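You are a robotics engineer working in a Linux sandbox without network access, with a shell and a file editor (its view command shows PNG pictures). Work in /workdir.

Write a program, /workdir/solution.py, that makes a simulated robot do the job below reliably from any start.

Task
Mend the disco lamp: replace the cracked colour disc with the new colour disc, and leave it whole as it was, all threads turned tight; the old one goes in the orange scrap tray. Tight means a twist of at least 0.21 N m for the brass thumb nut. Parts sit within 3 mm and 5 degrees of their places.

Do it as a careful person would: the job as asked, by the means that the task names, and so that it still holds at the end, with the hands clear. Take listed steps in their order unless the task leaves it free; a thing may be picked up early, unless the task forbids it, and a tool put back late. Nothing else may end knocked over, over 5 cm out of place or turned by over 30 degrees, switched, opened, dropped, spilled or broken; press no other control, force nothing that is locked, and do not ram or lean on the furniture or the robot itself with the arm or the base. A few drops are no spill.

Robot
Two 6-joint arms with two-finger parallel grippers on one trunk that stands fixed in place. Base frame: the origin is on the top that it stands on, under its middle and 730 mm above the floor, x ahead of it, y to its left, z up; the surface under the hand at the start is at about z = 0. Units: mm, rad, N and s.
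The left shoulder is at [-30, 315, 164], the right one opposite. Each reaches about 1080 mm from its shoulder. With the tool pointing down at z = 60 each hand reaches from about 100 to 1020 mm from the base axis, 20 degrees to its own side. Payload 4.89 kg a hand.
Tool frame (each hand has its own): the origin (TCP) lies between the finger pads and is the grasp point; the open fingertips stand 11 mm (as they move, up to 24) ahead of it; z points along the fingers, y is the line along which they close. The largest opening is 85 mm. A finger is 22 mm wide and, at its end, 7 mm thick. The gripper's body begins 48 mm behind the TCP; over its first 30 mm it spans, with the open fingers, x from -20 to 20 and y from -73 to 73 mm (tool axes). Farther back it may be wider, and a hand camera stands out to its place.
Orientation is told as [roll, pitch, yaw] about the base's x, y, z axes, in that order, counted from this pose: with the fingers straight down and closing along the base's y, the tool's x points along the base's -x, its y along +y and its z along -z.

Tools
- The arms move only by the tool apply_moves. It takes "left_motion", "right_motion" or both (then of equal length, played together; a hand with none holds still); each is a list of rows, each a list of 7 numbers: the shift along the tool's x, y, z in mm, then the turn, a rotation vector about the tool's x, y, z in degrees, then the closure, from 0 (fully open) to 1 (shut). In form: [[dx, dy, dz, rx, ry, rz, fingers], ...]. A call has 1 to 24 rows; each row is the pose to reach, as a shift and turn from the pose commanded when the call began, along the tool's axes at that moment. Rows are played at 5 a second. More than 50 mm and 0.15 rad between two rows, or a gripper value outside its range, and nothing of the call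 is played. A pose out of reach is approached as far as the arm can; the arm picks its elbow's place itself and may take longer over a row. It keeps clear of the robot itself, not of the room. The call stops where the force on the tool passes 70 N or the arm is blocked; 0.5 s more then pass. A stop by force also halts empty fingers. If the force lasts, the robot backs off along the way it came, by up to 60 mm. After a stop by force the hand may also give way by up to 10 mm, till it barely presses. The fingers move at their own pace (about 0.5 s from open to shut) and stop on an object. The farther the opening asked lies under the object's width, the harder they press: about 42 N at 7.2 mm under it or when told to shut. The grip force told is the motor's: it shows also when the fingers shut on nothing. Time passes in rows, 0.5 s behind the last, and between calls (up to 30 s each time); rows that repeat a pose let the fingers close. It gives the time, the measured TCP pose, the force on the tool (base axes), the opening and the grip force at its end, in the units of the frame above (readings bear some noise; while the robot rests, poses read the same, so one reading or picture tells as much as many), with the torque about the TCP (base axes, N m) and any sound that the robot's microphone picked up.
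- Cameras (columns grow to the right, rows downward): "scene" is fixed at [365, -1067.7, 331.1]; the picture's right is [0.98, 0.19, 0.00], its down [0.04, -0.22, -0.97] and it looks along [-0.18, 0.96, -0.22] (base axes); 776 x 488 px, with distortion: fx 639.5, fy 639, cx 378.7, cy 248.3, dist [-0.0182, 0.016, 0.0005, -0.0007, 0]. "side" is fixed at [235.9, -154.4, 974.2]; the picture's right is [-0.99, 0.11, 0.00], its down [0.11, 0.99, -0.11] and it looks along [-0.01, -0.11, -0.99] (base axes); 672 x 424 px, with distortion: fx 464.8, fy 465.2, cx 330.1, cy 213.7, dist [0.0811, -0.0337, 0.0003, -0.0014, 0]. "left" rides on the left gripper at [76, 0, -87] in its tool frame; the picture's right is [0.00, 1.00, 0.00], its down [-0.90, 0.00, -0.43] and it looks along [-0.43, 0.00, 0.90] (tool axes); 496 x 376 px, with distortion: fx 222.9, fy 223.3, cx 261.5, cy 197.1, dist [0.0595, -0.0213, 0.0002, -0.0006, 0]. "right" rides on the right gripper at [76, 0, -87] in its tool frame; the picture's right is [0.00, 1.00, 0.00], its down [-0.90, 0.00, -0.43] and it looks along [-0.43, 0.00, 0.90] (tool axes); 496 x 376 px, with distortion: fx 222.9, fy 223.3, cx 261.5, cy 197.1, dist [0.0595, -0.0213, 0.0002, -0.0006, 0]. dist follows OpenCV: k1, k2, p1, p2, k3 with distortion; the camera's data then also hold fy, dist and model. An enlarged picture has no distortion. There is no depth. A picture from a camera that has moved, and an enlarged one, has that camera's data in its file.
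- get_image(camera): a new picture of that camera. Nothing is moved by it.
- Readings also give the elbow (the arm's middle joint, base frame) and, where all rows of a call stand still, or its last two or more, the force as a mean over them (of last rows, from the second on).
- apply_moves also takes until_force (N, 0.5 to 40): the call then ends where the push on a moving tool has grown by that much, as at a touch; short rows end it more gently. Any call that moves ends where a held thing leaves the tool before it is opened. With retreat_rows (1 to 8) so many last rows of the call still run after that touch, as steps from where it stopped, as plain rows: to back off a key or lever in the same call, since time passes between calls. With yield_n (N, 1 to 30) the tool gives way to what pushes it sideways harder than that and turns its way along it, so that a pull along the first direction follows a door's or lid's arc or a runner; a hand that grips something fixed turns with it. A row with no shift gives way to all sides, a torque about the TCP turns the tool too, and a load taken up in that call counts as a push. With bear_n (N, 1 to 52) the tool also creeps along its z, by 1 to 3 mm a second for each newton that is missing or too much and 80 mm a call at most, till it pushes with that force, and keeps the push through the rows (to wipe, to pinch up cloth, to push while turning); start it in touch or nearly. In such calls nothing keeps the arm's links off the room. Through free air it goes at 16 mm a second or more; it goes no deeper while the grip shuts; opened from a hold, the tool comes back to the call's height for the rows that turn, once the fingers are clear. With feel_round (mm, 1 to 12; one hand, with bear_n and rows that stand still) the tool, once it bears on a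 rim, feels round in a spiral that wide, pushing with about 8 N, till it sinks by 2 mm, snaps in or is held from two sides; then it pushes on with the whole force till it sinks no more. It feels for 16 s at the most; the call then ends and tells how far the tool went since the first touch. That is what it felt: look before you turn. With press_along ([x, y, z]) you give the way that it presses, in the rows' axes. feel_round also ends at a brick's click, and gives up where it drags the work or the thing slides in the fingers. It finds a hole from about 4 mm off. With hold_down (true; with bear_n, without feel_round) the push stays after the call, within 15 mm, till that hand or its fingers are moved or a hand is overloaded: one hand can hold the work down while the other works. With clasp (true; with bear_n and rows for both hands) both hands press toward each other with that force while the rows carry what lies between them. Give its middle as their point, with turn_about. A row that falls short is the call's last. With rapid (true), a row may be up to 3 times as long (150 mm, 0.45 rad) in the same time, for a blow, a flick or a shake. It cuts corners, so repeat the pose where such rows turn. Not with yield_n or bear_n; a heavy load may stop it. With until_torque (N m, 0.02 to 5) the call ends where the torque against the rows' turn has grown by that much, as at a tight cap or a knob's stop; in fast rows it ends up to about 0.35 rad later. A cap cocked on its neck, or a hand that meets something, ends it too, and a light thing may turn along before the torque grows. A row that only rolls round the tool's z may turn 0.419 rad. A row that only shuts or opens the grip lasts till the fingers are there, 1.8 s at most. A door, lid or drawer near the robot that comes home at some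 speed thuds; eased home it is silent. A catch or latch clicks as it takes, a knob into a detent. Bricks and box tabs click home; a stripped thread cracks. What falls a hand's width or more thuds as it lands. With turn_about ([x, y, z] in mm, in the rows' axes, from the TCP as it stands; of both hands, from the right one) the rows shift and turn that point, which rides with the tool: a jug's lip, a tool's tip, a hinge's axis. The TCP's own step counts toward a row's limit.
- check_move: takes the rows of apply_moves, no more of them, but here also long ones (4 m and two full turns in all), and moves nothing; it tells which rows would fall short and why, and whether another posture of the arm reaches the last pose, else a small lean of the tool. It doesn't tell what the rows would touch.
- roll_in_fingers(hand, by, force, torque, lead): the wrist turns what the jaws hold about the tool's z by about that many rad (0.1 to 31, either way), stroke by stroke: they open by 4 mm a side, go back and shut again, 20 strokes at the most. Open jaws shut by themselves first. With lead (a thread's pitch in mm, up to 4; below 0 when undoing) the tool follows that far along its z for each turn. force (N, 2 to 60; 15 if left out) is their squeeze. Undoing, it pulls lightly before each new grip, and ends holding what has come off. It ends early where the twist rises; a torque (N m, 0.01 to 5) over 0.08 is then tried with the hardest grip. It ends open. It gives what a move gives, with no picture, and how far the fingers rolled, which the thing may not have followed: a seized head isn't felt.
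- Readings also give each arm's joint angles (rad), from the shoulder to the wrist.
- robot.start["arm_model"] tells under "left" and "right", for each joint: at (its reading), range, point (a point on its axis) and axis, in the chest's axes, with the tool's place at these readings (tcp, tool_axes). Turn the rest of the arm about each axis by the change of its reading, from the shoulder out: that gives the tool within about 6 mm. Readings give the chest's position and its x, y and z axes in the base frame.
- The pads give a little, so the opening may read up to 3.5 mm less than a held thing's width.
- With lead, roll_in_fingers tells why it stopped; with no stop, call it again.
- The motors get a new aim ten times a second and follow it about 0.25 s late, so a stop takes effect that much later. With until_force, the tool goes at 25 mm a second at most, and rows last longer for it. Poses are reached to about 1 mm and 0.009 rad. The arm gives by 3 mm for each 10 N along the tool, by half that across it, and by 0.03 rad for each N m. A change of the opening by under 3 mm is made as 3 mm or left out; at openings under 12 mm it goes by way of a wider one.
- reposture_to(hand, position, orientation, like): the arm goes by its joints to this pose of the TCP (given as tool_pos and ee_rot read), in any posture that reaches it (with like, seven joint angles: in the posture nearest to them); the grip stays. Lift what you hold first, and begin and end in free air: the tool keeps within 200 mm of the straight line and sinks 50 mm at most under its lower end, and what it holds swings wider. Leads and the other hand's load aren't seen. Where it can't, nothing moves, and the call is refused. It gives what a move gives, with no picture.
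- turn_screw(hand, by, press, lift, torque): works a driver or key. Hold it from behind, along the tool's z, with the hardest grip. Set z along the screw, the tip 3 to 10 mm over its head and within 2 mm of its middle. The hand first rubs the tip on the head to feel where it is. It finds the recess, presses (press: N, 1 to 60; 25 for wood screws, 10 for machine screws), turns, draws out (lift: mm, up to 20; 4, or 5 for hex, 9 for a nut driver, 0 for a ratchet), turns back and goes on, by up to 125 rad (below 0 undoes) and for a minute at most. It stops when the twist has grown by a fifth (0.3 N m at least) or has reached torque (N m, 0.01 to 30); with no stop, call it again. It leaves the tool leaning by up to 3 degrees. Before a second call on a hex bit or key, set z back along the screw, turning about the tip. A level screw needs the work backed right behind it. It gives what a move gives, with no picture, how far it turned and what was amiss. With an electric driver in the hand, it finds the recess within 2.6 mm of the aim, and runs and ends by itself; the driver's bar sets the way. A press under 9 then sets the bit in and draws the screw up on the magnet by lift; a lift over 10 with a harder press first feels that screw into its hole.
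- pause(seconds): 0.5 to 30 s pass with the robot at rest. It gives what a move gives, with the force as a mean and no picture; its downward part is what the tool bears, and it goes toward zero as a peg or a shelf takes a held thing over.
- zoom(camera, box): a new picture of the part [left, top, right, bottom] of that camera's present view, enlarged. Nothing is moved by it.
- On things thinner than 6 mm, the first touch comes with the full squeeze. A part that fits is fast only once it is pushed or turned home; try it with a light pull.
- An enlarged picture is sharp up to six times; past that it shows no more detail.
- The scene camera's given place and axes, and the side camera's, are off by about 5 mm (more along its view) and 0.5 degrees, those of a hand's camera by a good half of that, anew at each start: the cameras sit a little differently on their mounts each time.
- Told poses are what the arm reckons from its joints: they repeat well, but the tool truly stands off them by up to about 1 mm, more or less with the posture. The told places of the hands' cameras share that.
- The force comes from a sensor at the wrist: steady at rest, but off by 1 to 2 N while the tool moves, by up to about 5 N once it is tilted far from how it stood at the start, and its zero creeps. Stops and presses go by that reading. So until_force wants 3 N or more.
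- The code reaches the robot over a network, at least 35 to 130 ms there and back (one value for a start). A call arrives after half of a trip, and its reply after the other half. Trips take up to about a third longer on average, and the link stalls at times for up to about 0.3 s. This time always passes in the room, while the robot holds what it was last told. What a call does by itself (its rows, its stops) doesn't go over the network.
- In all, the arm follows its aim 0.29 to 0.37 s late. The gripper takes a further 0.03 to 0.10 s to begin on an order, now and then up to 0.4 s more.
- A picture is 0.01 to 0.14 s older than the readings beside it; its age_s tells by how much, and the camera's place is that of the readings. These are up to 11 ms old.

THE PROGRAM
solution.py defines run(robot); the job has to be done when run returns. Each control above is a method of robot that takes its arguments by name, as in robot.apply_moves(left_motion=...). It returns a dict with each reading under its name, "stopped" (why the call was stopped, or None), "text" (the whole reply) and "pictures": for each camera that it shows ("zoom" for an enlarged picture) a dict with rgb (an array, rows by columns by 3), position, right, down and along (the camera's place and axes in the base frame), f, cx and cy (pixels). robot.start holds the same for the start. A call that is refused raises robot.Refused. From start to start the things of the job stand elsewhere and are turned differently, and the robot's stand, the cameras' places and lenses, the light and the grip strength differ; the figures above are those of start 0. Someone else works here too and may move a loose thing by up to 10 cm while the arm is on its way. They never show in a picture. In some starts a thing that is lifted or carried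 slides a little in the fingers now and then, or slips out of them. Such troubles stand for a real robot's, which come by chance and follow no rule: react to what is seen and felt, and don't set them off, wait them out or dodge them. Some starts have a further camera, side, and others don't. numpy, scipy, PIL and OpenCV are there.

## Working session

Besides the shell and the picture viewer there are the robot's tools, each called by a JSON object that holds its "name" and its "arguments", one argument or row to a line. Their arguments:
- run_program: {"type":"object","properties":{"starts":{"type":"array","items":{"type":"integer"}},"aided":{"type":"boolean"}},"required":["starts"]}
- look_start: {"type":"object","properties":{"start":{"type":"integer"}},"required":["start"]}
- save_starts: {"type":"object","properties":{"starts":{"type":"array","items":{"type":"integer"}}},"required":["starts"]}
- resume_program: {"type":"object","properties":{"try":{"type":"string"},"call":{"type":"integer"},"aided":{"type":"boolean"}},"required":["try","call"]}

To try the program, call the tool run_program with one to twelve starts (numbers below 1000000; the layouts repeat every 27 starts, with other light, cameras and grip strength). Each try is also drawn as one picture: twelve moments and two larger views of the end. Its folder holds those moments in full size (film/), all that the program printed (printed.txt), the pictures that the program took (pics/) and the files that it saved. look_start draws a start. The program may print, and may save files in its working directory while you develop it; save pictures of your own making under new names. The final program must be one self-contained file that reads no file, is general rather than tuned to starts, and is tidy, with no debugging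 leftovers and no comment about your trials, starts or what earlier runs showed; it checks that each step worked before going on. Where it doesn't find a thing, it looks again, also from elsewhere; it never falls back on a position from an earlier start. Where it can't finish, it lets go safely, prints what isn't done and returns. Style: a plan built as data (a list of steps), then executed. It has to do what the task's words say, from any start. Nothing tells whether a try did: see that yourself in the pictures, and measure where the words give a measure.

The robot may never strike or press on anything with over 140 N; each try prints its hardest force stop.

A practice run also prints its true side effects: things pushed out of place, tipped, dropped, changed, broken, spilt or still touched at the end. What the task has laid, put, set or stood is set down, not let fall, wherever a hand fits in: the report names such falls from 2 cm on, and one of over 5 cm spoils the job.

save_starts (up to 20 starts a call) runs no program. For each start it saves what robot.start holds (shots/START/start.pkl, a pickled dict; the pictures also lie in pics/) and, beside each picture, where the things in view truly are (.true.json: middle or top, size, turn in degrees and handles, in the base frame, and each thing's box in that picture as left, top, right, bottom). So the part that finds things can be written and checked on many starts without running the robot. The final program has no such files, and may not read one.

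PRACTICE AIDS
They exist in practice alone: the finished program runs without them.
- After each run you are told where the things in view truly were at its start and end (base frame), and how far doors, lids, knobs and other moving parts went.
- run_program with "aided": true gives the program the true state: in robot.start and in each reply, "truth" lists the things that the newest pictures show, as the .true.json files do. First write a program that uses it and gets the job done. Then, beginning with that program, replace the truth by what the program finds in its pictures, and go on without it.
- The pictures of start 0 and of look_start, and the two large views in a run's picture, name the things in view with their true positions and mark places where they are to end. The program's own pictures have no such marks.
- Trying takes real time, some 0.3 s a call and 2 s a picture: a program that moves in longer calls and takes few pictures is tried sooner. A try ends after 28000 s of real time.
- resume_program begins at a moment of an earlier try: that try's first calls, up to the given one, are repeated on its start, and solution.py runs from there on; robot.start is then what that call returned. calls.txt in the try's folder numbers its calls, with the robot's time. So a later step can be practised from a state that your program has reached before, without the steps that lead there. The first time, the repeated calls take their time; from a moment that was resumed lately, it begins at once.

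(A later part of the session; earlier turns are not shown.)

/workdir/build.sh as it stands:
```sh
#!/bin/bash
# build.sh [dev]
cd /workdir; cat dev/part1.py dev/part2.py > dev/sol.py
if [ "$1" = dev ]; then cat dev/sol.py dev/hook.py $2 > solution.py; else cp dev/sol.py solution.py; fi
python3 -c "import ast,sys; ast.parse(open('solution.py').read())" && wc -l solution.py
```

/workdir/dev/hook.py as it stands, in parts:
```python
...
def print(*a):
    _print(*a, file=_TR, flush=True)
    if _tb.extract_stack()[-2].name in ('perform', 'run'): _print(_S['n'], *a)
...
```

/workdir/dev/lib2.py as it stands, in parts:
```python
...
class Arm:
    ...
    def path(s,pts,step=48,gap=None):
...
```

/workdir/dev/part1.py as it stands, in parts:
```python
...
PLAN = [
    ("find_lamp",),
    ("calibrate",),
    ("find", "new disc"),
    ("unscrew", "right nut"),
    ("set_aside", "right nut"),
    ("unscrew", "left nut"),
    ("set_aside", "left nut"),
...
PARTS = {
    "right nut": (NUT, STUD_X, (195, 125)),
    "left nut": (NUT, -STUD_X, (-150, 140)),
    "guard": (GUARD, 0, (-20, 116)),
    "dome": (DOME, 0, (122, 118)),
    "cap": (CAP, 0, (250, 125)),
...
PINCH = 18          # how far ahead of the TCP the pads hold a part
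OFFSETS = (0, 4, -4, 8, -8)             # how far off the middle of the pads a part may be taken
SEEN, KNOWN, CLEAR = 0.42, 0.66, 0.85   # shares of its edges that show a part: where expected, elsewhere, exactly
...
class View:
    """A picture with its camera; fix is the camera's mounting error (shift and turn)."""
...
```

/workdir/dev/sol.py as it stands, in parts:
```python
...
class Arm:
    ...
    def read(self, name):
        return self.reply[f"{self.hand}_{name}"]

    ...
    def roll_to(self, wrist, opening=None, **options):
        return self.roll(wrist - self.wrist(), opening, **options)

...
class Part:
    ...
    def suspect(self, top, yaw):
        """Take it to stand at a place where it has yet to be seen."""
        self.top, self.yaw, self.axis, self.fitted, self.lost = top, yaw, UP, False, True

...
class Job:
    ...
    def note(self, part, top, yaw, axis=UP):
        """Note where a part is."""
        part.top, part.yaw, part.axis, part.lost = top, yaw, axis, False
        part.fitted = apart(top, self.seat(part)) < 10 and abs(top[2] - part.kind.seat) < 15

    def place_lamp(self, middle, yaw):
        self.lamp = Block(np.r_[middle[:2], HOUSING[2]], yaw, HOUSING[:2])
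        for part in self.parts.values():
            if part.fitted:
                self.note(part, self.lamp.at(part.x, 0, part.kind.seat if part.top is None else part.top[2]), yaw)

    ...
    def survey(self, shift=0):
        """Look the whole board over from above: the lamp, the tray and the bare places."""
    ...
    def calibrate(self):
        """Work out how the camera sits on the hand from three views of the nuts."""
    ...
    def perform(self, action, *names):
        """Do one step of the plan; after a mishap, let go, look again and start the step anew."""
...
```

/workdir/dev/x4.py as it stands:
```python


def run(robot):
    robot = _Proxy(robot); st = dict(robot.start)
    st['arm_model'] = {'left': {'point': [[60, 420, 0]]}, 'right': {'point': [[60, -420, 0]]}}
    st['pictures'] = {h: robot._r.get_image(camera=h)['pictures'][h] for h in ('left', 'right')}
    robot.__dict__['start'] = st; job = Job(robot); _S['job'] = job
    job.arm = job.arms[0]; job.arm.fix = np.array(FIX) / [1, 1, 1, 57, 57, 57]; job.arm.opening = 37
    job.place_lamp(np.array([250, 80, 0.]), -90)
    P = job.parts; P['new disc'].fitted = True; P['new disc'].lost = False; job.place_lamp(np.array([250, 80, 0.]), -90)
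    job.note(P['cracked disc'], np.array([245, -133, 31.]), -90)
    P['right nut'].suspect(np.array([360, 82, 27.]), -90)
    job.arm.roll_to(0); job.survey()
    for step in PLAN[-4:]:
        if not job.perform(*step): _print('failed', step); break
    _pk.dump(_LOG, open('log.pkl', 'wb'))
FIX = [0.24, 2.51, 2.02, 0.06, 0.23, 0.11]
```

```bash
cd /workdir; sed -i 's/^OFFSETS = (0, 4, -4, 8, -8)/OFFSETS = (0, 4, -4, 7, -7)/' dev/part1.py; ./build.sh; cat > dev/t25.py <<'E'
import sys, json; sys.path.insert(0,'dev')
from sol import *
def load(n):
    p=json.load(open(f'runs/035_start96/pics/{n:03d}_zoom.json')); p={k:(np.array(v) if isinstance(v,list) else v) for k,v in p.items()}
    p['rgb']=cv2.imread(f'runs/035_start96/pics/{n:03d}_zoom.png')[...,::-1].copy(); return p
Q=[9,10,13,14,17,18]
class A:
    fix=np.zeros(6)
    def look(s,*a): return View(load(Q.pop(0)))
j=Job.__new__(Job); j.parts={n:Part(n,*d,fitted=n!='new disc',lost=n=='new disc') for n,d in PARTS.items()}
j.nuts=[j.parts['right nut'],j.parts['left nut']]; j.arm=A(); j.travel=lambda *a:0; j.survey=lambda:0
j.place_lamp(np.array([249,80,0.]),-90); j.calibrate(); fix=(j.arm.fix*[1,1,1,57,57,57]).round(3).tolist(); print(fix,j.lamp)
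s=open('dev/x4.py').read()
a=s.index("    P = job.parts"); b=s.index("    _pk.dump")
s=s[:a]+f'''    job.place_lamp(np.array({j.lamp.top.round(2).tolist()}), {j.lamp.yaw:.2f}); P = job.parts
    job.note(P['new disc'], np.array([289, 286, 27.]), -90)
    P['right nut'].suspect(np.array([250, 12, 83.]), -90)
    job.arm.roll_to(0); job.survey()
    for step in PLAN[3:]:
        if not job.perform(*step): _print('failed', step); break
'''+s[b:s.index('FIX = [')]+f'FIX = {fix}\n'
open('dev/x5.py','w').write(s)
E
python3 dev/t25.py; ./build.sh dev dev/x5.py; tail -1 runs/035_start96/calls.txt
```

```text
1236 solution.py
[1.776, 0.154, 0.128, -0.313, -0.058, -0.042] Block(top=array([250.53859116,  79.85756665,  54.        ]), yaw=np.float64(-90.08236172585265), half=(95, 55), rounding=0)
1318 solution.py
322 527.2 s apply_moves
```

{"name": "resume_program", "arguments": {
  "try": "035_start96",
  "call": 322,
  "aided": true
}}

```text
start 96: the program ran to its end; ended at 1595 s after 669 calls; force stops 0; side effects: none; picture: runs/036_start96/film.png
truly, at the start (base frame, mm): new colour disc middle [289.0, 286.0, 18.0], turned -34.0 degrees; prism dome middle [250.0, 80.0, 85.0], turned -90.0 degrees; purple dome guard middle [250.0, 80.0, 100.0], turned -90.0 degrees; red spindle cap middle [250.0, 80.0, 89.0], turned -90.0 degrees; brass thumb nut middle [250.0, 148.0, 74.0], turned -90.0 degrees; brass thumb nut middle [250.0, 12.0, 74.0], turned -90.0 degrees; cracked colour disc middle [250.0, 80.0, 71.0], turned -90.0 degrees; disco scrap top [245.0, -130.0, 13.0], turned -90.0 degrees; disco lamp leaflet middle [585.0, 147.0, 133.0], turned -81.0 degrees; disco lamp housing middle [250.0, 80.0, 50.0], turned -90.0 degrees; disco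 lamp board middle [300.0, 80.0, 15.0], turned -90.0 degrees; orange scrap tray middle [245.0, -130.0, 20.0], turned -90.0 degrees
truly, at the end (base frame, mm): new colour disc middle [252.0, 80.0, 71.0], turned -33.0 degrees; prism dome middle [252.0, 79.0, 85.0], turned -90.0 degrees; purple dome guard middle [252.0, 80.0, 100.0], turned -90.0 degrees; red spindle cap middle [252.0, 80.0, 89.0], turned -68.0 degrees; brass thumb nut middle [252.0, 148.0, 74.0], turned -150.0 degrees; brass thumb nut middle [252.0, 12.0, 74.0], turned 47.0 degrees; cracked colour disc middle [246.0, -134.0, 22.0], turned -90.0 degrees; disco scrap top [246.0, -131.0, 13.0], turned -90.0 degrees; disco lamp housing middle [252.0, 80.0, 50.0], turned -90.0 degrees; disco lamp board middle [301.0, 79.0, 15.0], turned -90.0 degrees; disco lamp leaflet middle [585.0, 147.0, 133.0], turned -81.0 degrees; orange scrap tray middle [246.0, -131.0, 20.0], turned -90.0 degrees
 53 fallen r13.5 views 4 at [ 194. -110.   13.] -> [ 179.25 -114.03   24.5 ] tilt 90 head 180 q0.49 3s [true orange scrap tray [245.0, -130.0] z[9.0, 31.0] tilt 0]
    66 fallen r13.5 views 4 at [259.71  35.82  65.  ] -> [261.46  40.49  78.5 ] tilt 90 head 75 q0.60 4s [true brass thumb nut [258.0, 32.0] z[60.0, 97.0] tilt 90]
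    79 fallen r13.5 views 4 at [250.  12.  65.] -> [258.05  28.1   63.  ] tilt 180 head 0 q0.46 3s [true brass thumb nut [258.0, 32.0] z[60.0, 97.0] tilt 90]
85 unscrew right nut: stopped in row 9 (left hand): the held thing left the tool; the commanded pose is now the measured one
    97 candidates right nut [[[265.0, 34.0, 83.0], [487.0, 156.0, 18.0]], [[264.0, 38.0, 83.0], [293.0, -84.0, 31.0]]] true [([250.0, 148.0, 74.0], 0), ([263.0, 34.0, 78.0], 90)]
    121 fallen r13.5 views 4 at [265.46  34.49  65.  ] -> [264.1   42.29  78.5 ] tilt 90 head 84 q0.60 3s [true brass thumb nut [263.0, 34.0] z[60.0, 97.0] tilt 90]
    134 fallen r13.5 views 4 at [487.46 156.49   0.  ] -> [500.2  164.52  14.79] tilt 70 head 16 q0.39 4s [true new colour disc [289.0, 286.0] z[9.0, 27.0] tilt 0]
    154 candidates right nut [[[376.0, -126.0, 27.0], [254.0, 36.0, 83.0]], [[371.0, -121.0, 27.0], [288.0, -172.0, 31.0]]] true [([250.0, 148.0, 74.0], 0), ([376.0, -124.0, 22.0], 90)]
    182 fallen r13.5 views 4 at [ 376.27 -126.25    9.  ] -> [ 376.27 -133.52   22.5 ] tilt 90 head -90 q0.65 4s [true brass thumb nut [376.0, -124.0] z[4.0, 40.0] tilt 90]
    195 fallen r13.5 views 4 at [254.27  35.75  65.  ] -> [243.89  60.69  84.29] tilt 100 head 94 q0.31 4s [true cracked colour disc [250.0, 80.0] z[62.0, 80.0] tilt 0]
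    214 candidates right nut [[[374.0, -84.0, 27.0], [254.0, 36.0, 83.0]], [[377.0, -82.0, 27.0], [288.0, -172.0, 31.0]]] true [([250.0, 148.0, 74.0], 0), ([377.0, -83.0, 20.0], 45)]
    238 fallen r13.5 views 4 at [374.32 -84.25   9.  ] -> [377.11 -89.46  27.38] tilt 45 head -91 q0.70 4s [true brass thumb nut [377.0, -83.0] z[1.0, 40.0] tilt 45]
    251 fallen r13.5 views 4 at [254.32  35.75  65.  ] -> [243.94  60.69  84.29] tilt 100 head 94 q0.31 4s [true cracked colour disc [250.0, 80.0] z[62.0, 80.0] tilt 0]
260 unscrew right nut: stopped in row 6 (left hand): the arm was blocked (forearm on something outside); the commanded pose is now the measured one
    268 candidates right nut [[[377.0, -143.0, 27.0], [365.0, -111.0, 27.0]], [[377.0, -141.0, 27.0], [288.0, -172.0, 31.0]]] true [([250.0, 148.0, 74.0], 0), ([377.0, -140.0, 18.0], 0)]
```

```bash
cd /workdir; grep -n "turn_up\|let_go" runs/036_start96/trace.txt | cut -c1-230; ls runs/036_start96/film; ls runs/036_start96/pics | sed -n 1,400p | grep -v json | tr '\n' ' ' | cut -c1-1500; grep -h "blocked" runs/0*/trace.txt | wc -l; grep -l "blocked" runs/0*/trace.txt
```

```text
53:82 645s find/turn_up/travel [257.9  28.4 152.3] [-0. -0. 75.] F [ 0.4 -0.4  0.6] T -0.01 w 37.2
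54:83 648s reach_for/find/turn_up [257.8  27.9  91.9] [-0. -0. 75.] F [0.  0.6 0.1] T 0.0 w 37.2
55:84 649s reach_for/find/turn_up [257.8  27.9  91.9] [-0. -0. 75.] F [0.  0.4 0.3] T 0.0 w 26.0
56:85 651s reach_for/find/turn_up [257.9  27.9 131.9] [-0. -0. 75.] F [ 0.2 -0.3  0.4] T -0.02 w 13.3 stopped in row 9 (left hand): the held thing left the tool; the comman
58:86 652s let_go [257.9  27.9 131.9] [-0. -0. 75.] F [ 0.1 -0.1  0.4] T -0.01 w 23.1
59:87 654s let_go [257.6  28.3 192.4] [-0. -0. 75.] F [-0.1  0.4 -0.2] T -0.01 w 23.6
60:88 655s let_go [257.6  28.3 192.2] [  0.  -0. -46.] F [-0.3  0.7 -0.4] T -0.02 w 23.6
92:137 730s find/turn_up/travel [263.6  28.2 153.7] [  0.  18. -90.] F [0.3 0.7 0.1] T 0.03 w 37.2
93:138 733s reach_for/find/turn_up [263.7  27.8  93.6] [  0.  18. -90.] F [-0.1  0.6  0.3] T 0.01 w 37.2
94:139 734s reach_for/find/turn_up [263.7  27.8  93.8] [  0.  18. -90.] F [-0.1  0.5  0.6] T 0.01 w 26.0
95:140 737s reach_for/find/turn_up [263.1  28.5 152.9] [  0.  18. -90.] F [-0.7  1.5 -0.7] T -0.03 w 26.0
96:141 738s reach_for/find/turn_up [263.6  28.5 200.9] [  0.  18. -90.] F [-0.1  0.8 -0.5] T 0.0 w 26.0
97:142 744s find/turn_up/travel [ 371.5 -101.4  200.5] [-1. 36. 82.] F [-0.2  0.3  0.4] T -0.04 w 26.0
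98:143 745s find/turn_up/travel [ 375.9 -107.4   60. ] [ 0. 36. 90.] F [ 0.7 -0.2 -1.5] T -0.11 w 26.0
99:144 748s reach_for/find/turn_up [ 375.9 -107.6   34.7] [ 0. 36. 90.] F [-0.3  0.   1.3] T -0.04 w 26.0 stopped in row 11 (left hand): the force on the tool changed by as muc
100:145 750s reach_for/find/turn_up [ 375.9 -107.6   34.6] [ 0. 36. 90.] F [-0.2 -0.5  0.7] T -0.04 w 31.3
101:146 750s reach_for/find/turn_up [ 375.9 -107.6   34.6] [ 0. 36. 90.] F [-0.1 -0.3  0.8] T -0.04 w 39.3
102:147 752s reach_for/find/turn_up [ 375.5 -107.5  124.1] [ 0. 36. 90.] F [ 0.7  0.  -0.1] T -0.12 w 39.3
134:198 825s find/turn_up/travel [ 376.  -131.5   96.7] [  0.  18. -90.] F [0.1 0.5 0. ] T 0.01 w 39.3
135:199 828s reach_for/find/turn_up [ 376.  -131.7   36.2] [  0.  18. -90.] F [-0.2  1.   0.1] T 0.0 w 39.3
136:200 829s reach_for/find/turn_up [ 376.  -131.9   36.5] [  0.  18. -90.] F [0.4 0.3 0.5] T 0.02 w 26.0
137:201 832s reach_for/find/turn_up [ 376.5 -131.5   96.9] [  0.  18. -90.] F [-0.3  0.9 -0.8] T -0.02 w 26.0
138:202 834s reach_for/find/turn_up [ 376.3 -131.7  200. ] [  0.  18. -90.] F [ 0.1  1.3 -1.9] T 0.0 w 26.0
139:203 837s find/turn_up/travel [375.9 -73.1  59.9] [ -0. -36. -90.] F [ 0.7 -0.9  0.6] T -0.11 w 26.0
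140:204 840s reach_for/find/turn_up [376.4 -73.6  35.3] [ -0. -36. -90.] F [0.3 0.1 0.7] T -0.07 w 26.0 stopped in row 11 (left hand): the force on the tool changed by as muc
141:205 841s reach_for/find/turn_up [376.4 -73.5  35.3] [ -0. -36. -90.] F [0.  0.  0.5] T -0.05 w 31.3
142:206 842s reach_for/find/turn_up [376.4 -73.5  35.2] [ -0. -36. -90.] F [0.3 0.1 0.3] T -0.07 w 39.3
143:207 844s reach_for/find/turn_up [376.4 -73.2 125.1] [ -0. -36. -90.] F [ 0.4 -0.5  0.3] T -0.1 w 39.3
172:254 914s find/turn_up/travel [377.1 -85.6  96.8] [ -0.   0. -90.] F [ 0.   0.2 -0.2] T 0.01 w 39.3
173:255 917s reach_for/find/turn_up [377.4 -85.   36.4] [  0.   0. -90.] F [ 0.4 -0.1  0.2] T 0.01 w 39.3
174:256 918s reach_for/find/turn_up [377.3 -85.   36.5] [  0.   0. -90.] F [0.3 0.3 0.8] T 0.0 w 26.0
175:257 921s reach_for/find/turn_up [377.1 -84.8  96.9] [  0.   0. -90.] F [ 0.2  0.2 -0.5] T -0.02 w 26.0
176:258 923s reach_for/find/turn_up [377.  -85.1 200.6] [  0.   0. -90.] F [-0.4  0.2 -1.4] T -0.02 w 26.0
177:259 926s find/turn_up/travel [ 373.7 -132.5   58.4] [  0. -36. -75.] F [0.1 0.1 0.3] T -0.07 w 26.0
178:260 927s reach_for/find/turn_up [ 374.5 -132.8   49.8] [  0. -36. -75.] F [-0.4  0.5  0.3] T -0.04 w 26.0 stopped in row 6 (left hand): the arm was blocked (forearm on somethin
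180:261 928s let_go [ 374.6 -132.8   49.9] [  0. -36. -75.] F [-0.1  0.4  0.6] T -0.06 w 36.0
181:262 930s let_go [ 374.6 -132.9  110.3] [  0. -36. -75.] F [ 0.6 -0.6  0.6] T -0.1 w 36.0
182:263 930s let_go [ 374.6 -133.   110.3] [-19. -32. -41.] F [0.1 0.  1.2] T -0.08 w 36.0
00_0s.png
01_43s.png
02_107s.png
03_162s.png
04_237s.png
05_373s.png
06_519s.png
07_802s.png
08_944s.png
09_1105s.png
10_1368s.png
11_1595s.png
1039_zoom.png 1041_left.png 1045_zoom.png 1047_left.png 1049_zoom.png 1050_zoom.png 1052_left.png 364_left.png 365_right.png 368_left.png 370_left.png 374_zoom.png 376_left.png 377_zoom.png 382_zoom.png 385_zoom.png 389_zoom.png 393_zoom.png 396_zoom.png 399_zoom.png 402_zoom.png 405_zoom.png 410_zoom.png 413_zoom.png 416_zoom.png 419_zoom.png 423_zoom.png 426_zoom.png 430_zoom.png 433_zoom.png 437_zoom.png 440_zoom.png 443_zoom.png 446_zoom.png 459_left.png 463_zoom.png 465_left.png 466_zoom.png 470_zoom.png 474_zoom.png 478_zoom.png 481_zoom.png 484_zoom.png 487_zoom.png 490_zoom.png 494_zoom.png 497_zoom.png 500_zoom.png 504_zoom.png 522_zoom.png 525_left.png 526_zoom.png 530_zoom.png 534_zoom.png 538_zoom.png 541_zoom.png 544_zoom.png 547_zoom.png 550_zoom.png 553_zoom.png 558_zoom.png 561_zoom.png 564_zoom.png 567_zoom.png 585_zoom.png 587_left.png 588_zoom.png 592_zoom.png 596_zoom.png 599_zoom.png 602_zoom.png 605_zoom.png 608_zoom.png 611_zoom.png 616_zoom.png 619_zoom.png 622_zoom.png 625_zoom.png 640_left.png 642_left.png 643_zoom.png 647_zoom.png 652_zoom.png 664_zoom.png 670_zoom.png 672_left.png 676_zoom.png 705_zoom.png 711_zoom.png 713_left.png 717_left.png 724_zoom.png 725_zoom.png 731_left.png 733_left.png 737_zoom.png 745_zoom.png 751_zoom.png 753_left.png 757_zoom.png 764_zoom.png 770_zoom.png 772_left.png 776_zoom.png 784_zoom.png 790_zoom.png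 792_left.png 794_left.png 798_zoom.png 805_zoom.png 806_zoom.png 808_zoom.png 814_zoom.png 816_left.png 820_zoom.p
2
runs/036_start96/trace.txt
```

```bash
cd /workdir; python3 - <<'E'
import pickle, numpy as np
np.set_printoptions(precision=2,suppress=True)
s=pickle.load(open('shots/4/start.pkl','rb'))
m=s['arm_model']['left']
for k in m: print(k, np.array(m[k]).round(2).tolist())
print(s['left_tool_pos'], s['left_elbow'], s['left_joint angles'], s['chest position'])
E
cat > solution.py <<'E'
def run(robot):
    s = robot.start
    print(s['text'][:700])
    robot.get_image(camera='scene'); robot.get_image(camera='side')
E
sed -n 256,262p runs/036_start96/calls.txt; head -2 runs/036_start96/calls.txt; wc -l runs/036_start96/calls.txt
```

```text
at [-0.39, 0.11, 0.0, 1.63, 1.75, 1.57, -0.39]
range [[-2.97, 2.97], [-1.66, 1.95], [0.0, 0.0], [0.03, 2.86], [-1.15, 4.76], [-2.97, 2.97], [-3.05, 3.05]]
point [[60.0, 420.0, 0.0], [112.5, 292.4, 0.0], [112.5, 292.4, 0.0], [106.8, 431.7, 422.4], [463.6, 578.6, 353.6], [512.0, 461.1, 353.6], [604.5, 499.2, 253.7]]
axis [[0.0, 0.0, -1.0], [-0.38, 0.92, 0.0], [0.0, 0.0, 0.0], [-0.38, 0.92, 0.0], [0.38, -0.92, 0.0], [0.92, 0.38, 0.0], [-0.0, -0.0, 1.0]]
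256 425.6 s apply_moves
257 425.6 s zoom
258 426.9 s apply_moves
259 431.1 s check_move
260 436.0 s apply_moves
261 436.0 s zoom
262 436.1 s check_move
1 3.6 s apply_moves
2 4.6 s apply_moves
991 runs/036_start96/calls.txtTraceback (most recent call last):
  File "<stdin>", line 5, in <module>
numpy._core._exceptions._UFuncOutputCastingError: Cannot cast ufunc 'multiply' output from dtype('float64') to dtype('bool') with casting rule 'same_kind'
```

```bash
cd /workdir && ./build.sh && wc -l solution.py && cat dev/part2.py
```

```text
1236 solution.py
1236 solution.py


# Moving

class Arm:
    """One arm with its camera. A pose is (position, axes); aim is the pose commanded, from which rows count."""

    def __init__(self, robot, hand):
        self.robot, self.hand, self.reply = robot, hand, robot.start
        self.base = np.array(robot.start["arm_model"][hand]["point"][0])
        self.aim = self.first_pose = self.pose()
        self.first_picture = robot.start["pictures"][hand]
        self.fix = np.zeros(6)
        self.opening = FULL

    def read(self, name):
        return self.reply[f"{self.hand}_{name}"]

    def pose(self):
        return np.array(self.read("tool_pos")), about("xyz", np.degrees(self.read("ee_rot"))) @ DOWN

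    def wrist(self):
        """The last joint's angle, counted like a roll about the tool's z."""
        return np.degrees(self.read("joint angles")[-1]) * (1 if self.hand == "right" else -1)

    def look(self, point=None, half=0):
        """A picture from the hand: of all that it sees, or enlarged to reach half mm round a point."""
        if point is None:
            return View(self.robot.get_image(camera=self.hand)["pictures"][self.hand], self.fix)
        (position, axes), (first_position, first_axes) = self.pose(), self.first_pose
        point = first_position + first_axes @ axes.T @ (point - position)
        view = View(self.first_picture, self.fix)
        size = np.array(view.picture["rgb"].shape[1::-1]) - 1
        corner = size * min(half * view.scale(point) / size[1], 0.495)
        middle = np.clip(view.pixel(point), corner + 0.1, size - corner)
        box = np.r_[middle - corner, middle + corner].tolist()
        return View(self.robot.zoom(camera=self.hand, box=box)["pictures"]["zoom"], self.fix)

    def rows(self, poses):
        position, axes = self.aim
        return [np.r_[axes.T @ (p - position), Rotation.from_matrix(axes.T @ a).as_rotvec(degrees=True)]
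                for p, a in poses]

    def motion(self, rows):
        return {f"{self.hand}_motion": [[*map(float, row), float(1 - self.opening / FULL)] for row in rows]}

    def reaches(self, *poses):
        return "every row is in reach" in self.robot.check_move(**self.motion(self.rows(poses)))["text"]

    def play(self, rows, **limit):
        """Play rows; tell whether they ran to their end rather than to the limit given."""
        self.reply = self.robot.apply_moves(**self.motion(rows), **limit)
        (position, axes), stopped = self.aim, self.reply["stopped"]
        shift = axes @ rows[-1][:3]
        if not stopped and "out of reach" not in self.reply["text"]:
            self.aim = position + shift, axes @ Rotation.from_rotvec(rows[-1][3:], degrees=True).as_matrix()
            return True
        if stopped and "row's line" in stopped:
            self.aim = position + unit(shift) * ((self.pose()[0] - position) @ unit(shift)), axes
        else:
            self.aim = self.pose()
        if not stopped or "asked" not in stopped:
            raise Mishap(stopped or "the place is out of reach")
        return False

    def go(self, *poses, step=48, **limit):
        path = [pose for start, end in zip((self.aim, *poses), poses) for pose in between(start, end, step)]
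        return all(self.play(self.rows(path[i:i + 24]), **limit) for i in range(0, len(path), 24))

    def shift(self, by, **options):
        return self.go((self.aim[0] + by, self.aim[1]), **options)

    def settle(self):
        """In free air, draw the aim toward the pose read, so that the two cannot drift apart."""
        (position, axes), (read_position, read_axes) = self.aim, self.pose()
        turn = Rotation.from_matrix(axes.T @ read_axes).as_rotvec()
        self.aim = position + 0.35 * (read_position - position), axes @ Rotation.from_rotvec(0.35 * turn).as_matrix()

    def set_opening(self, opening):
        self.opening = min(opening, FULL)
        self.play([np.zeros(6)])

    def roll(self, degrees, opening=None, advance=0, rate=23.7, **limit):
        """Take an opening, then roll about the tool's z at rate degrees a row while advancing along it."""
        first = [] if opening in (None, self.opening) else [np.zeros(6)]
        self.opening = self.opening if opening is None else opening
        calls = int(abs(degrees) // (22 * rate)) + 1
        count = int(abs(degrees) / calls // rate) + 1
        rows = [np.array([0, 0, advance, 0, 0, degrees]) * k / count / calls for k in range(1, count + 1)]
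        return all(self.play(rows if call else first + rows, **limit) for call in range(calls))

    def roll_to(self, wrist, opening=None, **options):
        return self.roll(wrist - self.wrist(), opening, **options)

    def stand_by(self):
        """Go up and out of the way, in front of the arm's own base."""
        place = np.array([self.base[0] + 360, self.base[1] + 30 * np.sign(self.base[1]), 430])
        self.go((np.r_[self.aim[0][:2], place[2]], self.aim[1]), (place, DOWN))

    def outline(self):
        """Points on the underside of the fingers, knuckles, body, camera and wrist, in the tool's frame."""
        side = self.opening / 2
        slabs = ((-11, 11, side + 7, 24), (-15, 15, side + 24, -12), (-20, 20, side + 32, -48), (20, 100, 30, -65),
                 (-45, 45, 45, -80), (-50, 50, 50, -140), (-110, 110, 110, -200))
        return np.array([(x, y, z) for low, high, half, z in slabs
                         for x in np.linspace(low, high, 7) for y in np.linspace(-half, half, 15)])


# The job

@dataclass
class Part:
    name: str
    kind: Kind
    x: float
    spot: tuple
    fitted: bool = False        # whether it is on its seat
    lost: bool = False          # whether it has to be searched for
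    top: np.ndarray = None      # where it was last known to be
    axis: np.ndarray = field(default_factory=UP.copy)
    yaw: float = 0              # the guard's own; for a round part, that under which the hand left it

    def suspect(self, top, yaw):
        """Take it to stand at a place where it has yet to be seen."""
        self.top, self.yaw, self.axis, self.fitted, self.lost = top, yaw, UP, False, True

    def blocks(self):
        return [Block(self.top + height * UP, self.yaw, (length, width), rounding)
                for length, width, rounding, height in self.kind.bulk]


class Job:
    def __init__(self, robot):
        self.robot = robot
        self.arms = [Arm(robot, hand) for hand in ("left", "right")]
        self.parts = {name: Part(name, *data, fitted=name != "new disc", lost=name == "new disc")
                      for name, data in PARTS.items()}
        self.nuts = [self.parts["right nut"], self.parts["left nut"]]
        self.arm = self.lamp = self.tray = self.board = None
        self.overview = self.earlier = None         # the newest view of the board, and that from before this step
        self.plan_points = self.clutter = None      # the board seen from above, and what is not bare of it
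        self.held = self.hold = None                # the part in the hand; its top and axis in the tool's frame
        self.crowded = None                         # a part that the hand could not get at

    # Where things are

    def seat(self, part):
        return self.lamp.at(part.x, 0, part.kind.seat)

    def note(self, part, top, yaw, axis=UP):
        """Note where a part is."""
        part.top, part.yaw, part.axis, part.lost = top, yaw, axis, False
        part.fitted = apart(top, self.seat(part)) < 10 and abs(top[2] - part.kind.seat) < 15

    def place_lamp(self, middle, yaw):
        self.lamp = Block(np.r_[middle[:2], HOUSING[2]], yaw, HOUSING[:2])
        for part in self.parts.values():
            if part.fitted:
                self.note(part, self.lamp.at(part.x, 0, part.kind.seat if part.top is None else part.top[2]), yaw)

    def blocks(self, but=None):
        """All that is known to stand on the board."""
        pins = ((STUD_X, STUD_TOP), (-STUD_X, STUD_TOP), (0, SPINDLE_TOP))
        blocks = [self.lamp] + [Block(self.lamp.at(x, 0, z), 0, (0, 0), 3) for x, z in pins]
        blocks += [block for part in self.parts.values() if not (part.lost or part is self.held or part is but)
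                   for block in part.blocks()]
        if self.tray:
            blocks += [self.tray] + [Block(self.tray.at(x * TRAY[0], y * TRAY[1], TRAY[2]), self.tray.yaw,
                                           (abs(y) * TRAY[0], abs(x) * TRAY[1]), 2)
                                     for x, y in ((1, 0), (-1, 0), (0, 1), (0, -1))]
        return blocks

    def ground(self, point):
        """The point under this one on which a loose part would lie."""
        guard = self.parts["guard"]
        plate = None if guard.lost else guard.blocks()[0]
        levels = ((plate, guard.top[2]), (self.lamp, HOUSING[2]), (self.tray, TRAY_FLOOR), (self.board, BOARD[2]))
        return np.r_[point[:2], max((z for block, z in levels if block and block.outside(point) < 0), default=0)]

    def occupied(self, points):
        """Whether the points lie in something known that is too narrow to bear a part."""
        return np.any([block.outside(points) < 0 for block in self.blocks() if min(block.half) < 20], axis=0)

    def survey(self, shift=0):
        """Look the whole board over from above: the lamp, the tray and the bare places."""
        self.travel(self.lamp.at(shift, 70, 340), facing(self.lamp.yaw))
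        self.overview = self.arm.look()
        view = [self.overview]
        lamp, contrast = find_block(view, "lamp", [HOUSING], self.lamp.top, 130, self.lamp.yaw + np.arange(-45, 46, 3))
        if contrast > 0.3 and (apart(lamp.top, self.lamp.top) > 8 or abs(lamp.yaw - self.lamp.yaw) > 4):
            self.place_lamp(lamp.top, lamp.yaw)
        tray, contrast = find_block(view, "orange", [(*TRAY[:2], 22)], self.lamp.top, 380, np.arange(0, 90, 5), 3)
        if contrast > 0.25:
            self.tray = Block(tray.at(0, 0, TRAY[2]), tray.yaw, tray.half)
        if self.board is None:
            board, contrast = find_block(view, "wood", [BOARD], self.lamp.top, 150,
                                         self.lamp.yaw + np.arange(-30, 31, 1.5), 3)
            if contrast < 0.2:
                raise Mishap("the board is not seen")
            self.board = board
        self.plan_points = grid(self.board.top, about("z", self.lamp.yaw), 320, 2)
        edges = roughness(self.overview.sample(self.overview.tones, self.plan_points)) > 0.3
        edges &= self.board.outside(self.plan_points) < -10
        self.clutter = cv2.dilate(edges.astype(np.float32), np.ones((7, 7)))

    def free_spot(self, part):
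        """The place on the board nearest to a part's own spot that has room for it and the fingers."""
        points, (length, width, rounding, _) = self.plan_points, part.kind.bulk[0]
        gap = np.min([block.outside(points) for block in self.blocks(but=part)], axis=0)
        taken = np.max([self.clutter, self.board.outside(points) > -3, np.clip(1 - gap / 14, 0, 1)], axis=0)
        room = round(max(length + rounding, part.kind.opening / 2 + 10)) | 1, round(width + rounding + 2) | 1
        clash = cv2.dilate(np.float32(gap < 0), np.ones(room[::-1]))
        cost = 3000 * cv2.blur(taken, room) + 1000 * clash + apart(points, self.lamp.at(*part.spot, 0))
        return points.reshape(-1, 3)[cost.argmin()]

    def find_pair(self, models, along):
        """Find two round things (rings, top) that lie as far apart as the studs: their middle, span and the camera."""
        tops = []
        for rings, top in models:
            view = self.arm.look(top, rings[-1][0] + 14)
            fit = find_rings(view, rings, [(top, along)], 9)
            if fit.share < SEEN:
                return None
            tops.append(fit.top)
        return np.mean(tops, axis=0), tops[0] - tops[1], view.place

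    def measure_lamp(self, height=150):
        """Fix the lamp's place by its studs, or by the nuts on them, looking past whatever the hand holds."""
        models = [(NUT.rings, nut.top) if nut.fitted else (STUD_RINGS, self.lamp.at(nut.x, 0, STUD_TOP))
                  for nut in self.nuts]
        for x, y, z in ((0, 90, height), (20, 70, height + 30), (-20, 110, height + 50)):
            self.travel(self.lamp.at(x, y, z), self.pose_for(self.lamp.top)[1] if self.held else facing(self.lamp.yaw))
            pair = self.find_pair(models, UP)
            if pair and abs(np.linalg.norm(pair[1][:2]) - 2 * STUD_X) < 1:
                return self.place_lamp(pair[0], heading(pair[1]))
        raise Mishap("the studs are not seen")

    def sight_plate(self, guard):
        """Look for the guard where it should be, and note where it is."""
        plate, contrast = find_block([self.arm.look()], "purple", [(*PLATE, guard.top[2])], guard.top, 12,
                                     guard.yaw + np.arange(-8, 9), 1)
        if contrast < 0.3:
            return False
        seated = apart(plate.top, self.lamp.top) < 6
        self.note(guard, *((self.seat(guard), self.lamp.yaw) if seated else (plate.top, plate.yaw)))
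        return True

    def sight(self, part):
        """Look for a part where it should stand, and note where it is."""
        kind = part.kind
        if kind is GUARD:
            return self.sight_plate(part)
        view = self.arm.look(part.top - 0.3 * kind.foot * UP, kind.bulk[0][2] + 15)
        axes = [UP] + [about("yz", [tilt, turn]) @ UP for tilt, count in ((5, 6), (10, 12))
                       for turn in np.arange(count) * 360 / count]
        others = [(part.top + rise * UP, axis) for rise in (-9, -4, 0, 4, 9) for axis in axes]
        fit = measure(view, kind.rings, part.top, part.axis, others, 11)
        if fit.share < (KNOWN if part.lost else SEEN) or self.mistaken(part, fit.top):
            return False
        self.note(part, fit.top, part.yaw, fit.axis)
        return True

    def mistaken(self, part, top):
        """Whether what is seen at a place is the other part of the same kind."""
        return any(other.kind is part.kind and apart(other.top, top) < part.kind.bulk[0][2]
                   for other in self.parts.values() if not (other is part or other.lost))

    def sight_fallen(self, part, place):
        """Look from several sides at how a round part would lie at a place."""
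        ground, views = self.ground(place), []
        for turn in (90, 30, -30, -90):
            axes = facing(self.lamp.yaw + turn)
            pose = ground * [1, 1, 0] + 55 * axes[:, 0] + 200 * UP, axes
            if self.arm.reaches(pose):
                self.travel(*pose)
                views.append(self.arm.look(ground + 10 * UP, 1.8 * part.kind.pieces[0][0] + 16))
        self.arm.roll_to(0)
        if len(views) < 2:
            return Fit(ground, UP, 0)
        fit = find_fallen(views, part.kind, ground)
        return fit._replace(share=0) if self.mistaken(part, fit.top) else fit

    def approach(self, part):
        """Hover over a part, looking until it is seen right under the hand."""
< truncated lines 288-475 >
...wrist rolled to an angle."""
        self.find(part)
        grasp = self.grasp(part)
        if grasp is None:
            self.crowded = part
            raise Mishap(f"there is no room to take the {part.name}")
        self.move((grasp[0] + HOVER * part.axis, grasp[1]))
        if wrist is not None:
            self.arm.roll_to(wrist)
        if not self.move((grasp[0], self.arm.aim[1]), step=5, until_force=6):
            raise Mishap(f"the fingers met something on the way to the {part.name}")

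    def close_on(self, part):
        self.arm.set_opening(part.kind.squeeze)
        if abs(self.arm.read("width") - part.kind.width) > 3:
            raise Mishap(f"the fingers missed the {part.name}")

    def lift(self, part):
        """Draw the gripped part straight up until it is free."""
        position, axes = self.arm.pose()
        self.held, self.hold = part, (axes.T @ (part.top - position), axes.T @ part.axis)
        self.clutter[part.blocks()[0].outside(self.plan_points) < 20] = 0
        fitted, part.fitted = part.fitted, False
        if not self.move((self.arm.aim[0] + HOVER * UP, self.arm.aim[1]), step=5, until_force=PULL):
            self.move((position, axes), step=5, until_force=5)
            self.held, part.fitted = None, fitted
            raise Mishap(f"the {part.name} is stuck")

    def take(self, part):
        if self.held is part:
            return
        self.reach_for(part)
        if part.kind is NUT and part.fitted:
            return self.unscrew(part)
        self.close_on(part)
        self.lift(part)

    def check_hold(self):
        """See how the part sits in the fingers now; tell whether it could be seen."""
        kind, (position, axes) = self.held.kind, self.arm.pose()
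        top, axis = position + axes @ self.hold[0], axes @ self.hold[1]
        if kind is GUARD:
            pair = self.find_pair([(kind.rings, top + side * STUD_X * axes[:, 1]) for side in (1, -1)], axis)
            if not pair:
                return False
            middle, span, camera = pair
            top = camera + (middle - camera) * 2 * STUD_X / np.linalg.norm(span)
        else:
            view = self.arm.look(top - 0.3 * kind.foot * axis, kind.bulk[0][2] + 14)
            others = [(top + rise * axis, Rotation.from_rotvec(tilt * axes[:, 1], degrees=True).apply(axis))
                      for rise in (-8, -4, 0, 4) for tilt in range(-16, 17, 4)]
            warp = np.eye(3) - kind.oval * np.outer(axes[:, 1], axes[:, 1])
            top, axis, share = measure(view, kind.rings, top, axis, others, 9, warp)
            if share < SEEN:
                return False
        self.hold = axes.T @ (top - position), axes.T @ axis
        return True

    def pose_for(self, top):
        """The pose that holds the carried part level, with its top at a point."""
        axes = facing(self.lamp.yaw)
        axes = swing(axes @ self.hold[1], UP) @ axes
        return top - axes @ self.hold[0], axes

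    def bring(self, top):
        """Hold the carried part level at a point; tell whether it was seen in the fingers there."""
        self.travel(*self.pose_for(top))
        seen = self.check_hold()
        self.move(self.pose_for(top))
        return seen

    def lower(self, top, *forces):
        """Lower the carried part till it bears; tell whether it got down to the point for its top."""
        position, axes = self.pose_for(top)
        for force in forces:
            if self.move((position - 11 * UP, axes), step=3, until_force=force):
                raise Mishap(f"nothing bears the {self.held.name}")
            if self.arm.pose()[0][2] < position[2] + 4.5:
                return True
        return False

    def release(self, top):
        """Let the part go where it bears, rise, and see that it stands."""
        part, self.held = self.held, None
        self.note(part, top, self.lamp.yaw)
        self.arm.set_opening(self.arm.read("width") + 4)
        self.arm.set_opening(part.kind.opening)
        self.arm.shift(HOVER * UP, step=20)
        if not self.sight(part):
            raise Mishap(f"the {part.name} is not where it was left")

    def put_down(self, foot):
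        top = foot + self.held.kind.foot * UP
        level = self.bring(top + 35 * UP)
        if not self.lower(top, 3, 5) and level:
            self.clutter[apart(self.plan_points, foot) < 30] = 1
            raise Mishap("something lies in the way")
        self.release(top)

    def press(self, force):
        """Push down in small steps up to a force, and ease off."""
        start, rest = self.arm.aim, self.arm.read("contact_force")[2]
        for _ in range(14):
            self.arm.shift(-1.5 * UP)
            if self.arm.read("contact_force")[2] - rest > force:
                return self.move(start)
        raise Mishap(f"the {self.held.name} does not bear")

    def comes_off(self, nut):
        """Pull lightly at a nut; tell whether it follows."""
        start = self.arm.aim
        self.close_on(nut)
        if self.arm.shift(5 * UP, step=1, until_force=4):
            return True
        self.arm.go(start)
        return False

    def turn_tight(self):
        """Turn a nut that has come down in small steps with the hardest grip; tell whether it got tight."""
        self.arm.roll_to(min(self.arm.wrist(), STROKE - 120), NUT.opening)
        rest = self.arm.read("wrist_torque")[2]
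        self.arm.set_opening(NUT.squeeze - 3)
        for _ in range(30):
            self.arm.roll(4)
            if self.arm.read("wrist_torque")[2] - rest > TIGHT:
                return True
        return False

    # The steps of the plan

    def find_lamp(self):
        """Find the lamp by its guard, give it to the nearer arm and send the other one away."""
        plate = (*PLATE, GUARD.seat)
        pictures = [p for name, p in self.robot.start["pictures"].items() if name not in ("left", "right")]
        if self.arm:
            for arm in self.arms:
                arm.stand_by()
            pictures = [self.robot.get_image(camera=name)["pictures"][name] for name in self.robot.start["pictures"]]
        self.arm = self.arm or self.arms[0]
        guard, contrast = find_block([View(p) for p in pictures], "purple", [plate, (7, 46, 135)],
                                     np.array([450, 0, 0]), 600, np.arange(-180, 0, 10), 5)
        if contrast < 0.2:
            raise Mishap("the lamp is not seen")
        self.arm, other = sorted(self.arms, key=lambda arm: apart(arm.base, guard.top))
        other.stand_by()
        self.place_lamp(guard.top, -90)
        self.arm.shift(max(380 - self.arm.aim[0][2], 0) * UP)
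        for _ in range(2):
            self.travel(self.lamp.at(0, 20, 330), facing(self.lamp.yaw))
            view = self.arm.look()
            guard, contrast = find_block([view], "purple", [plate], self.lamp.top, 200, np.arange(-180, 0, 3))
            if contrast < 0.3:
                raise Mishap("the lamp is not seen from above")
            self.place_lamp(guard.top, guard.yaw)

    def calibrate(self):
        """Work out how the camera sits on the hand from three views of the nuts."""
        sightings = []
        for height, turn in ((250, 0), (180, 80), (180, -80)):
            self.travel(self.lamp.at(0, 0, height), facing(self.lamp.yaw + turn))
            for index, nut in enumerate(self.nuts):
                view = self.arm.look(nut.top, 32)
                fit = find_rings(view, NUT.rings, [(nut.top + rise * UP, UP) for rise in (-3, 3)], 16)
                if fit.share < SEEN:
                    raise Mishap(f"the {nut.name} is not seen")
                sightings.append((index, view.picture, view.pixel(fit.top), view.scale(fit.top)))

        def misses(x):
            tops = np.c_[x[6:].reshape(2, 2), [NUT.seat] * 2]
            seen = [(View(picture, x[:6]).pixel(tops[index]) - pixel) / scale
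                    for index, picture, pixel, scale in sightings]
            return np.r_[np.ravel(seen), x[:3] * 0.03, x[3:6] * 20, apart(*tops) - 2 * STUD_X]

        result = least_squares(misses, np.r_[self.arm.fix, self.nuts[0].top[:2], self.nuts[1].top[:2]])
        if abs(result.fun).max() > 1:
            raise Mishap("the views of the nuts disagree")
        self.arm.fix, ends = result.x[:6], result.x[6:].reshape(2, 2)
        self.place_lamp(ends.mean(0), heading(ends[0] - ends[1]))
        self.survey()

    def unscrew(self, nut):
        """Undo a nut stroke by stroke until a light pull draws it off, and end holding it."""
        arm = self.arm
        self.reach_for(nut, STROKE)
        self.close_on(nut)
        arm.roll(-16, rate=2)
        loose_top = NUT.seat + NUT.proud if nut.fitted else nut.top[2]
        thread = loose_top - nut.top[2]
        strokes = int((thread + PITCH) / TRAVEL) + 1 if thread > PITCH else 0
        for stroke in range(strokes + 8):
            if stroke >= strokes and self.comes_off(nut):
                break
            if stroke:
                arm.roll_to(STROKE, NUT.opening - 2)
            climb = np.clip(loose_top + NUT.grip - arm.aim[0][2], 0, TRAVEL)
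            arm.roll_to(-STROKE, NUT.width - 5, advance=-climb, until_torque=0.15)
        else:
            raise Mishap(f"the {nut.name} does not come off")
        nut.top = np.r_[nut.top[:2], loose_top + 5]
        self.lift(nut)
        arm.roll_to(0)

    def set_aside(self, part):
        self.take(part)
        self.put_down(self.free_spot(part))

    def scrap(self, part):
        """Lay a part in the tray."""
        for shift in (150, -150):
            if not self.tray:
                self.survey(shift)
        if not self.tray:
            raise Mishap("the tray is not seen")
        self.take(part)
        self.put_down(self.tray.at(0, 0, TRAY_FLOOR))
        self.survey()
        if self.tray.outside(part.top) > -20:
            raise Mishap(f"the {part.name} is not in the tray")

    def check_scrap(self, part):
        """See that a part still lies in the tray, and if not, put it back."""
        self.find(part)
        if self.tray.outside(part.top) > -15:
            self.scrap(part)

    def fit(self, part):
        """Put a part on its seat, and see that it sits there."""
        kind = part.kind
        self.take(part)
        for _ in range(3):
            self.measure_lamp(max(150, kind.seat + kind.grip + HOVER))
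            top = self.seat(part) + kind.proud * UP
            if not self.bring(top + HOVER * UP):
                raise Mishap(f"the {part.name} is not seen in the fingers")
            if self.lower(top, 4, 8):
                break
            self.move(self.pose_for(top + HOVER * UP), step=10)
        else:
            raise Mishap(f"the {part.name} does not go on")
        if kind.press:
            self.press(kind.press)
        self.release(top)
        if np.linalg.norm(part.top - top) > 2.2 or angle(part.axis, UP) > 3:
            raise Mishap(f"the {part.name} does not sit right")

    def tighten(self, nut):
        """Screw a nut down stroke by stroke, slowly near its seat, and turn it tight."""
        arm = self.arm
        if not nut.fitted:
            self.fit(nut)
        self.reach_for(nut, -STROKE)
        if not nut.fitted:
            raise Mishap(f"the {nut.name} is off its stud")
        for _ in range(14):
            left = arm.aim[0][2] - NUT.grip - NUT.seat
            fast = left > 1.8 * PITCH
            if not arm.roll_to(STROKE, NUT.width - 5, advance=np.clip(left, 0, TRAVEL),
                               rate=23.7 if fast else 8, until_torque=0.15 if fast else 0.07) and self.turn_tight():
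                break
            arm.roll_to(-STROKE, NUT.opening - 2)
        else:
            raise Mishap(f"the {nut.name} does not get tight")
        arm.set_opening(NUT.opening)
        arm.shift(HOVER * UP, step=20)
        arm.roll_to(0)
        self.note(nut, self.seat(nut), self.lamp.yaw)
        if not self.approach(nut) or np.linalg.norm(nut.top - self.seat(nut)) > 2.2:
            self.fit(nut)
            raise Mishap(f"the {nut.name} got tight before it was down")

    def inspect(self):
        """See that the lamp stands with both nuts on, and take the hand clear."""
        self.measure_lamp()
        self.survey()

    # Mishaps

    def let_go(self):
        """Empty the hand, setting down what it still holds, and rise."""
        if self.held and self.holding():
            self.put_down(self.free_spot(self.held))
            return
        if self.held:
            self.held.suspect(self.ground(self.arm.pose()[0]) + self.held.kind.foot * UP, self.lamp.yaw)
            self.held = None
        self.arm.set_opening(max(self.arm.opening, self.arm.read("width") + 10))
        self.arm.shift(np.clip(250 - self.arm.aim[0][2], 0, HOVER) * UP, step=20)
        self.arm.roll_to(0)

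    def make_room(self):
        """Move the nearest loose neighbour away from the part that the hand could not get at."""
        part, self.crowded = self.crowded, None
        gaps = [(other.blocks()[0].outside(part.top), other.name) for other in self.parts.values()
                if not (other is part or other.fitted or other.lost)]
        gap, name = min(gaps, default=(np.inf, None))
        if gap < 60:
            self.take(self.parts[name])
            self.clutter[apart(self.plan_points, part.top) < 70] = 1
            self.put_down(self.free_spot(self.held))
        part.suspect(part.top, part.yaw)

    def give_up(self):
        """Leave the hand empty and raised; if there is no other way, lower its load right where it is."""
        for _ in range(3 if self.board else 0):
            with suppress(Mishap, self.robot.Refused):
                return self.let_go()
            with suppress(Mishap, self.robot.Refused):
                if self.held and self.holding():
                    self.held = None
                    self.arm.shift(-self.arm.aim[0][2] * UP, step=5, until_force=4)

    def perform(self, action, *names):
        """Do one step of the plan; after a mishap, let go, look again and start the step anew."""
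        for attempt in range(TRIES):
            try:
                if attempt and self.board:
                    self.let_go()
                if self.crowded:
                    self.make_room()
                if self.board and not self.held:
                    self.survey()
                    self.earlier = self.earlier if attempt else self.overview
                getattr(self, action)(*(self.parts[name] for name in names))
                return True
            except (Mishap, self.robot.Refused) as mishap:
                print(f"{action} {' '.join(names)}: {mishap}")
        return False


def run(robot):
    job = Job(robot)
    for index, step in enumerate(PLAN):
        if not job.perform(*step):
            job.give_up()
            print("Not done:", "; ".join(" ".join(step).replace("_", " ") for step in PLAN[index:]))
            return
    print("The lamp is mended.")
```

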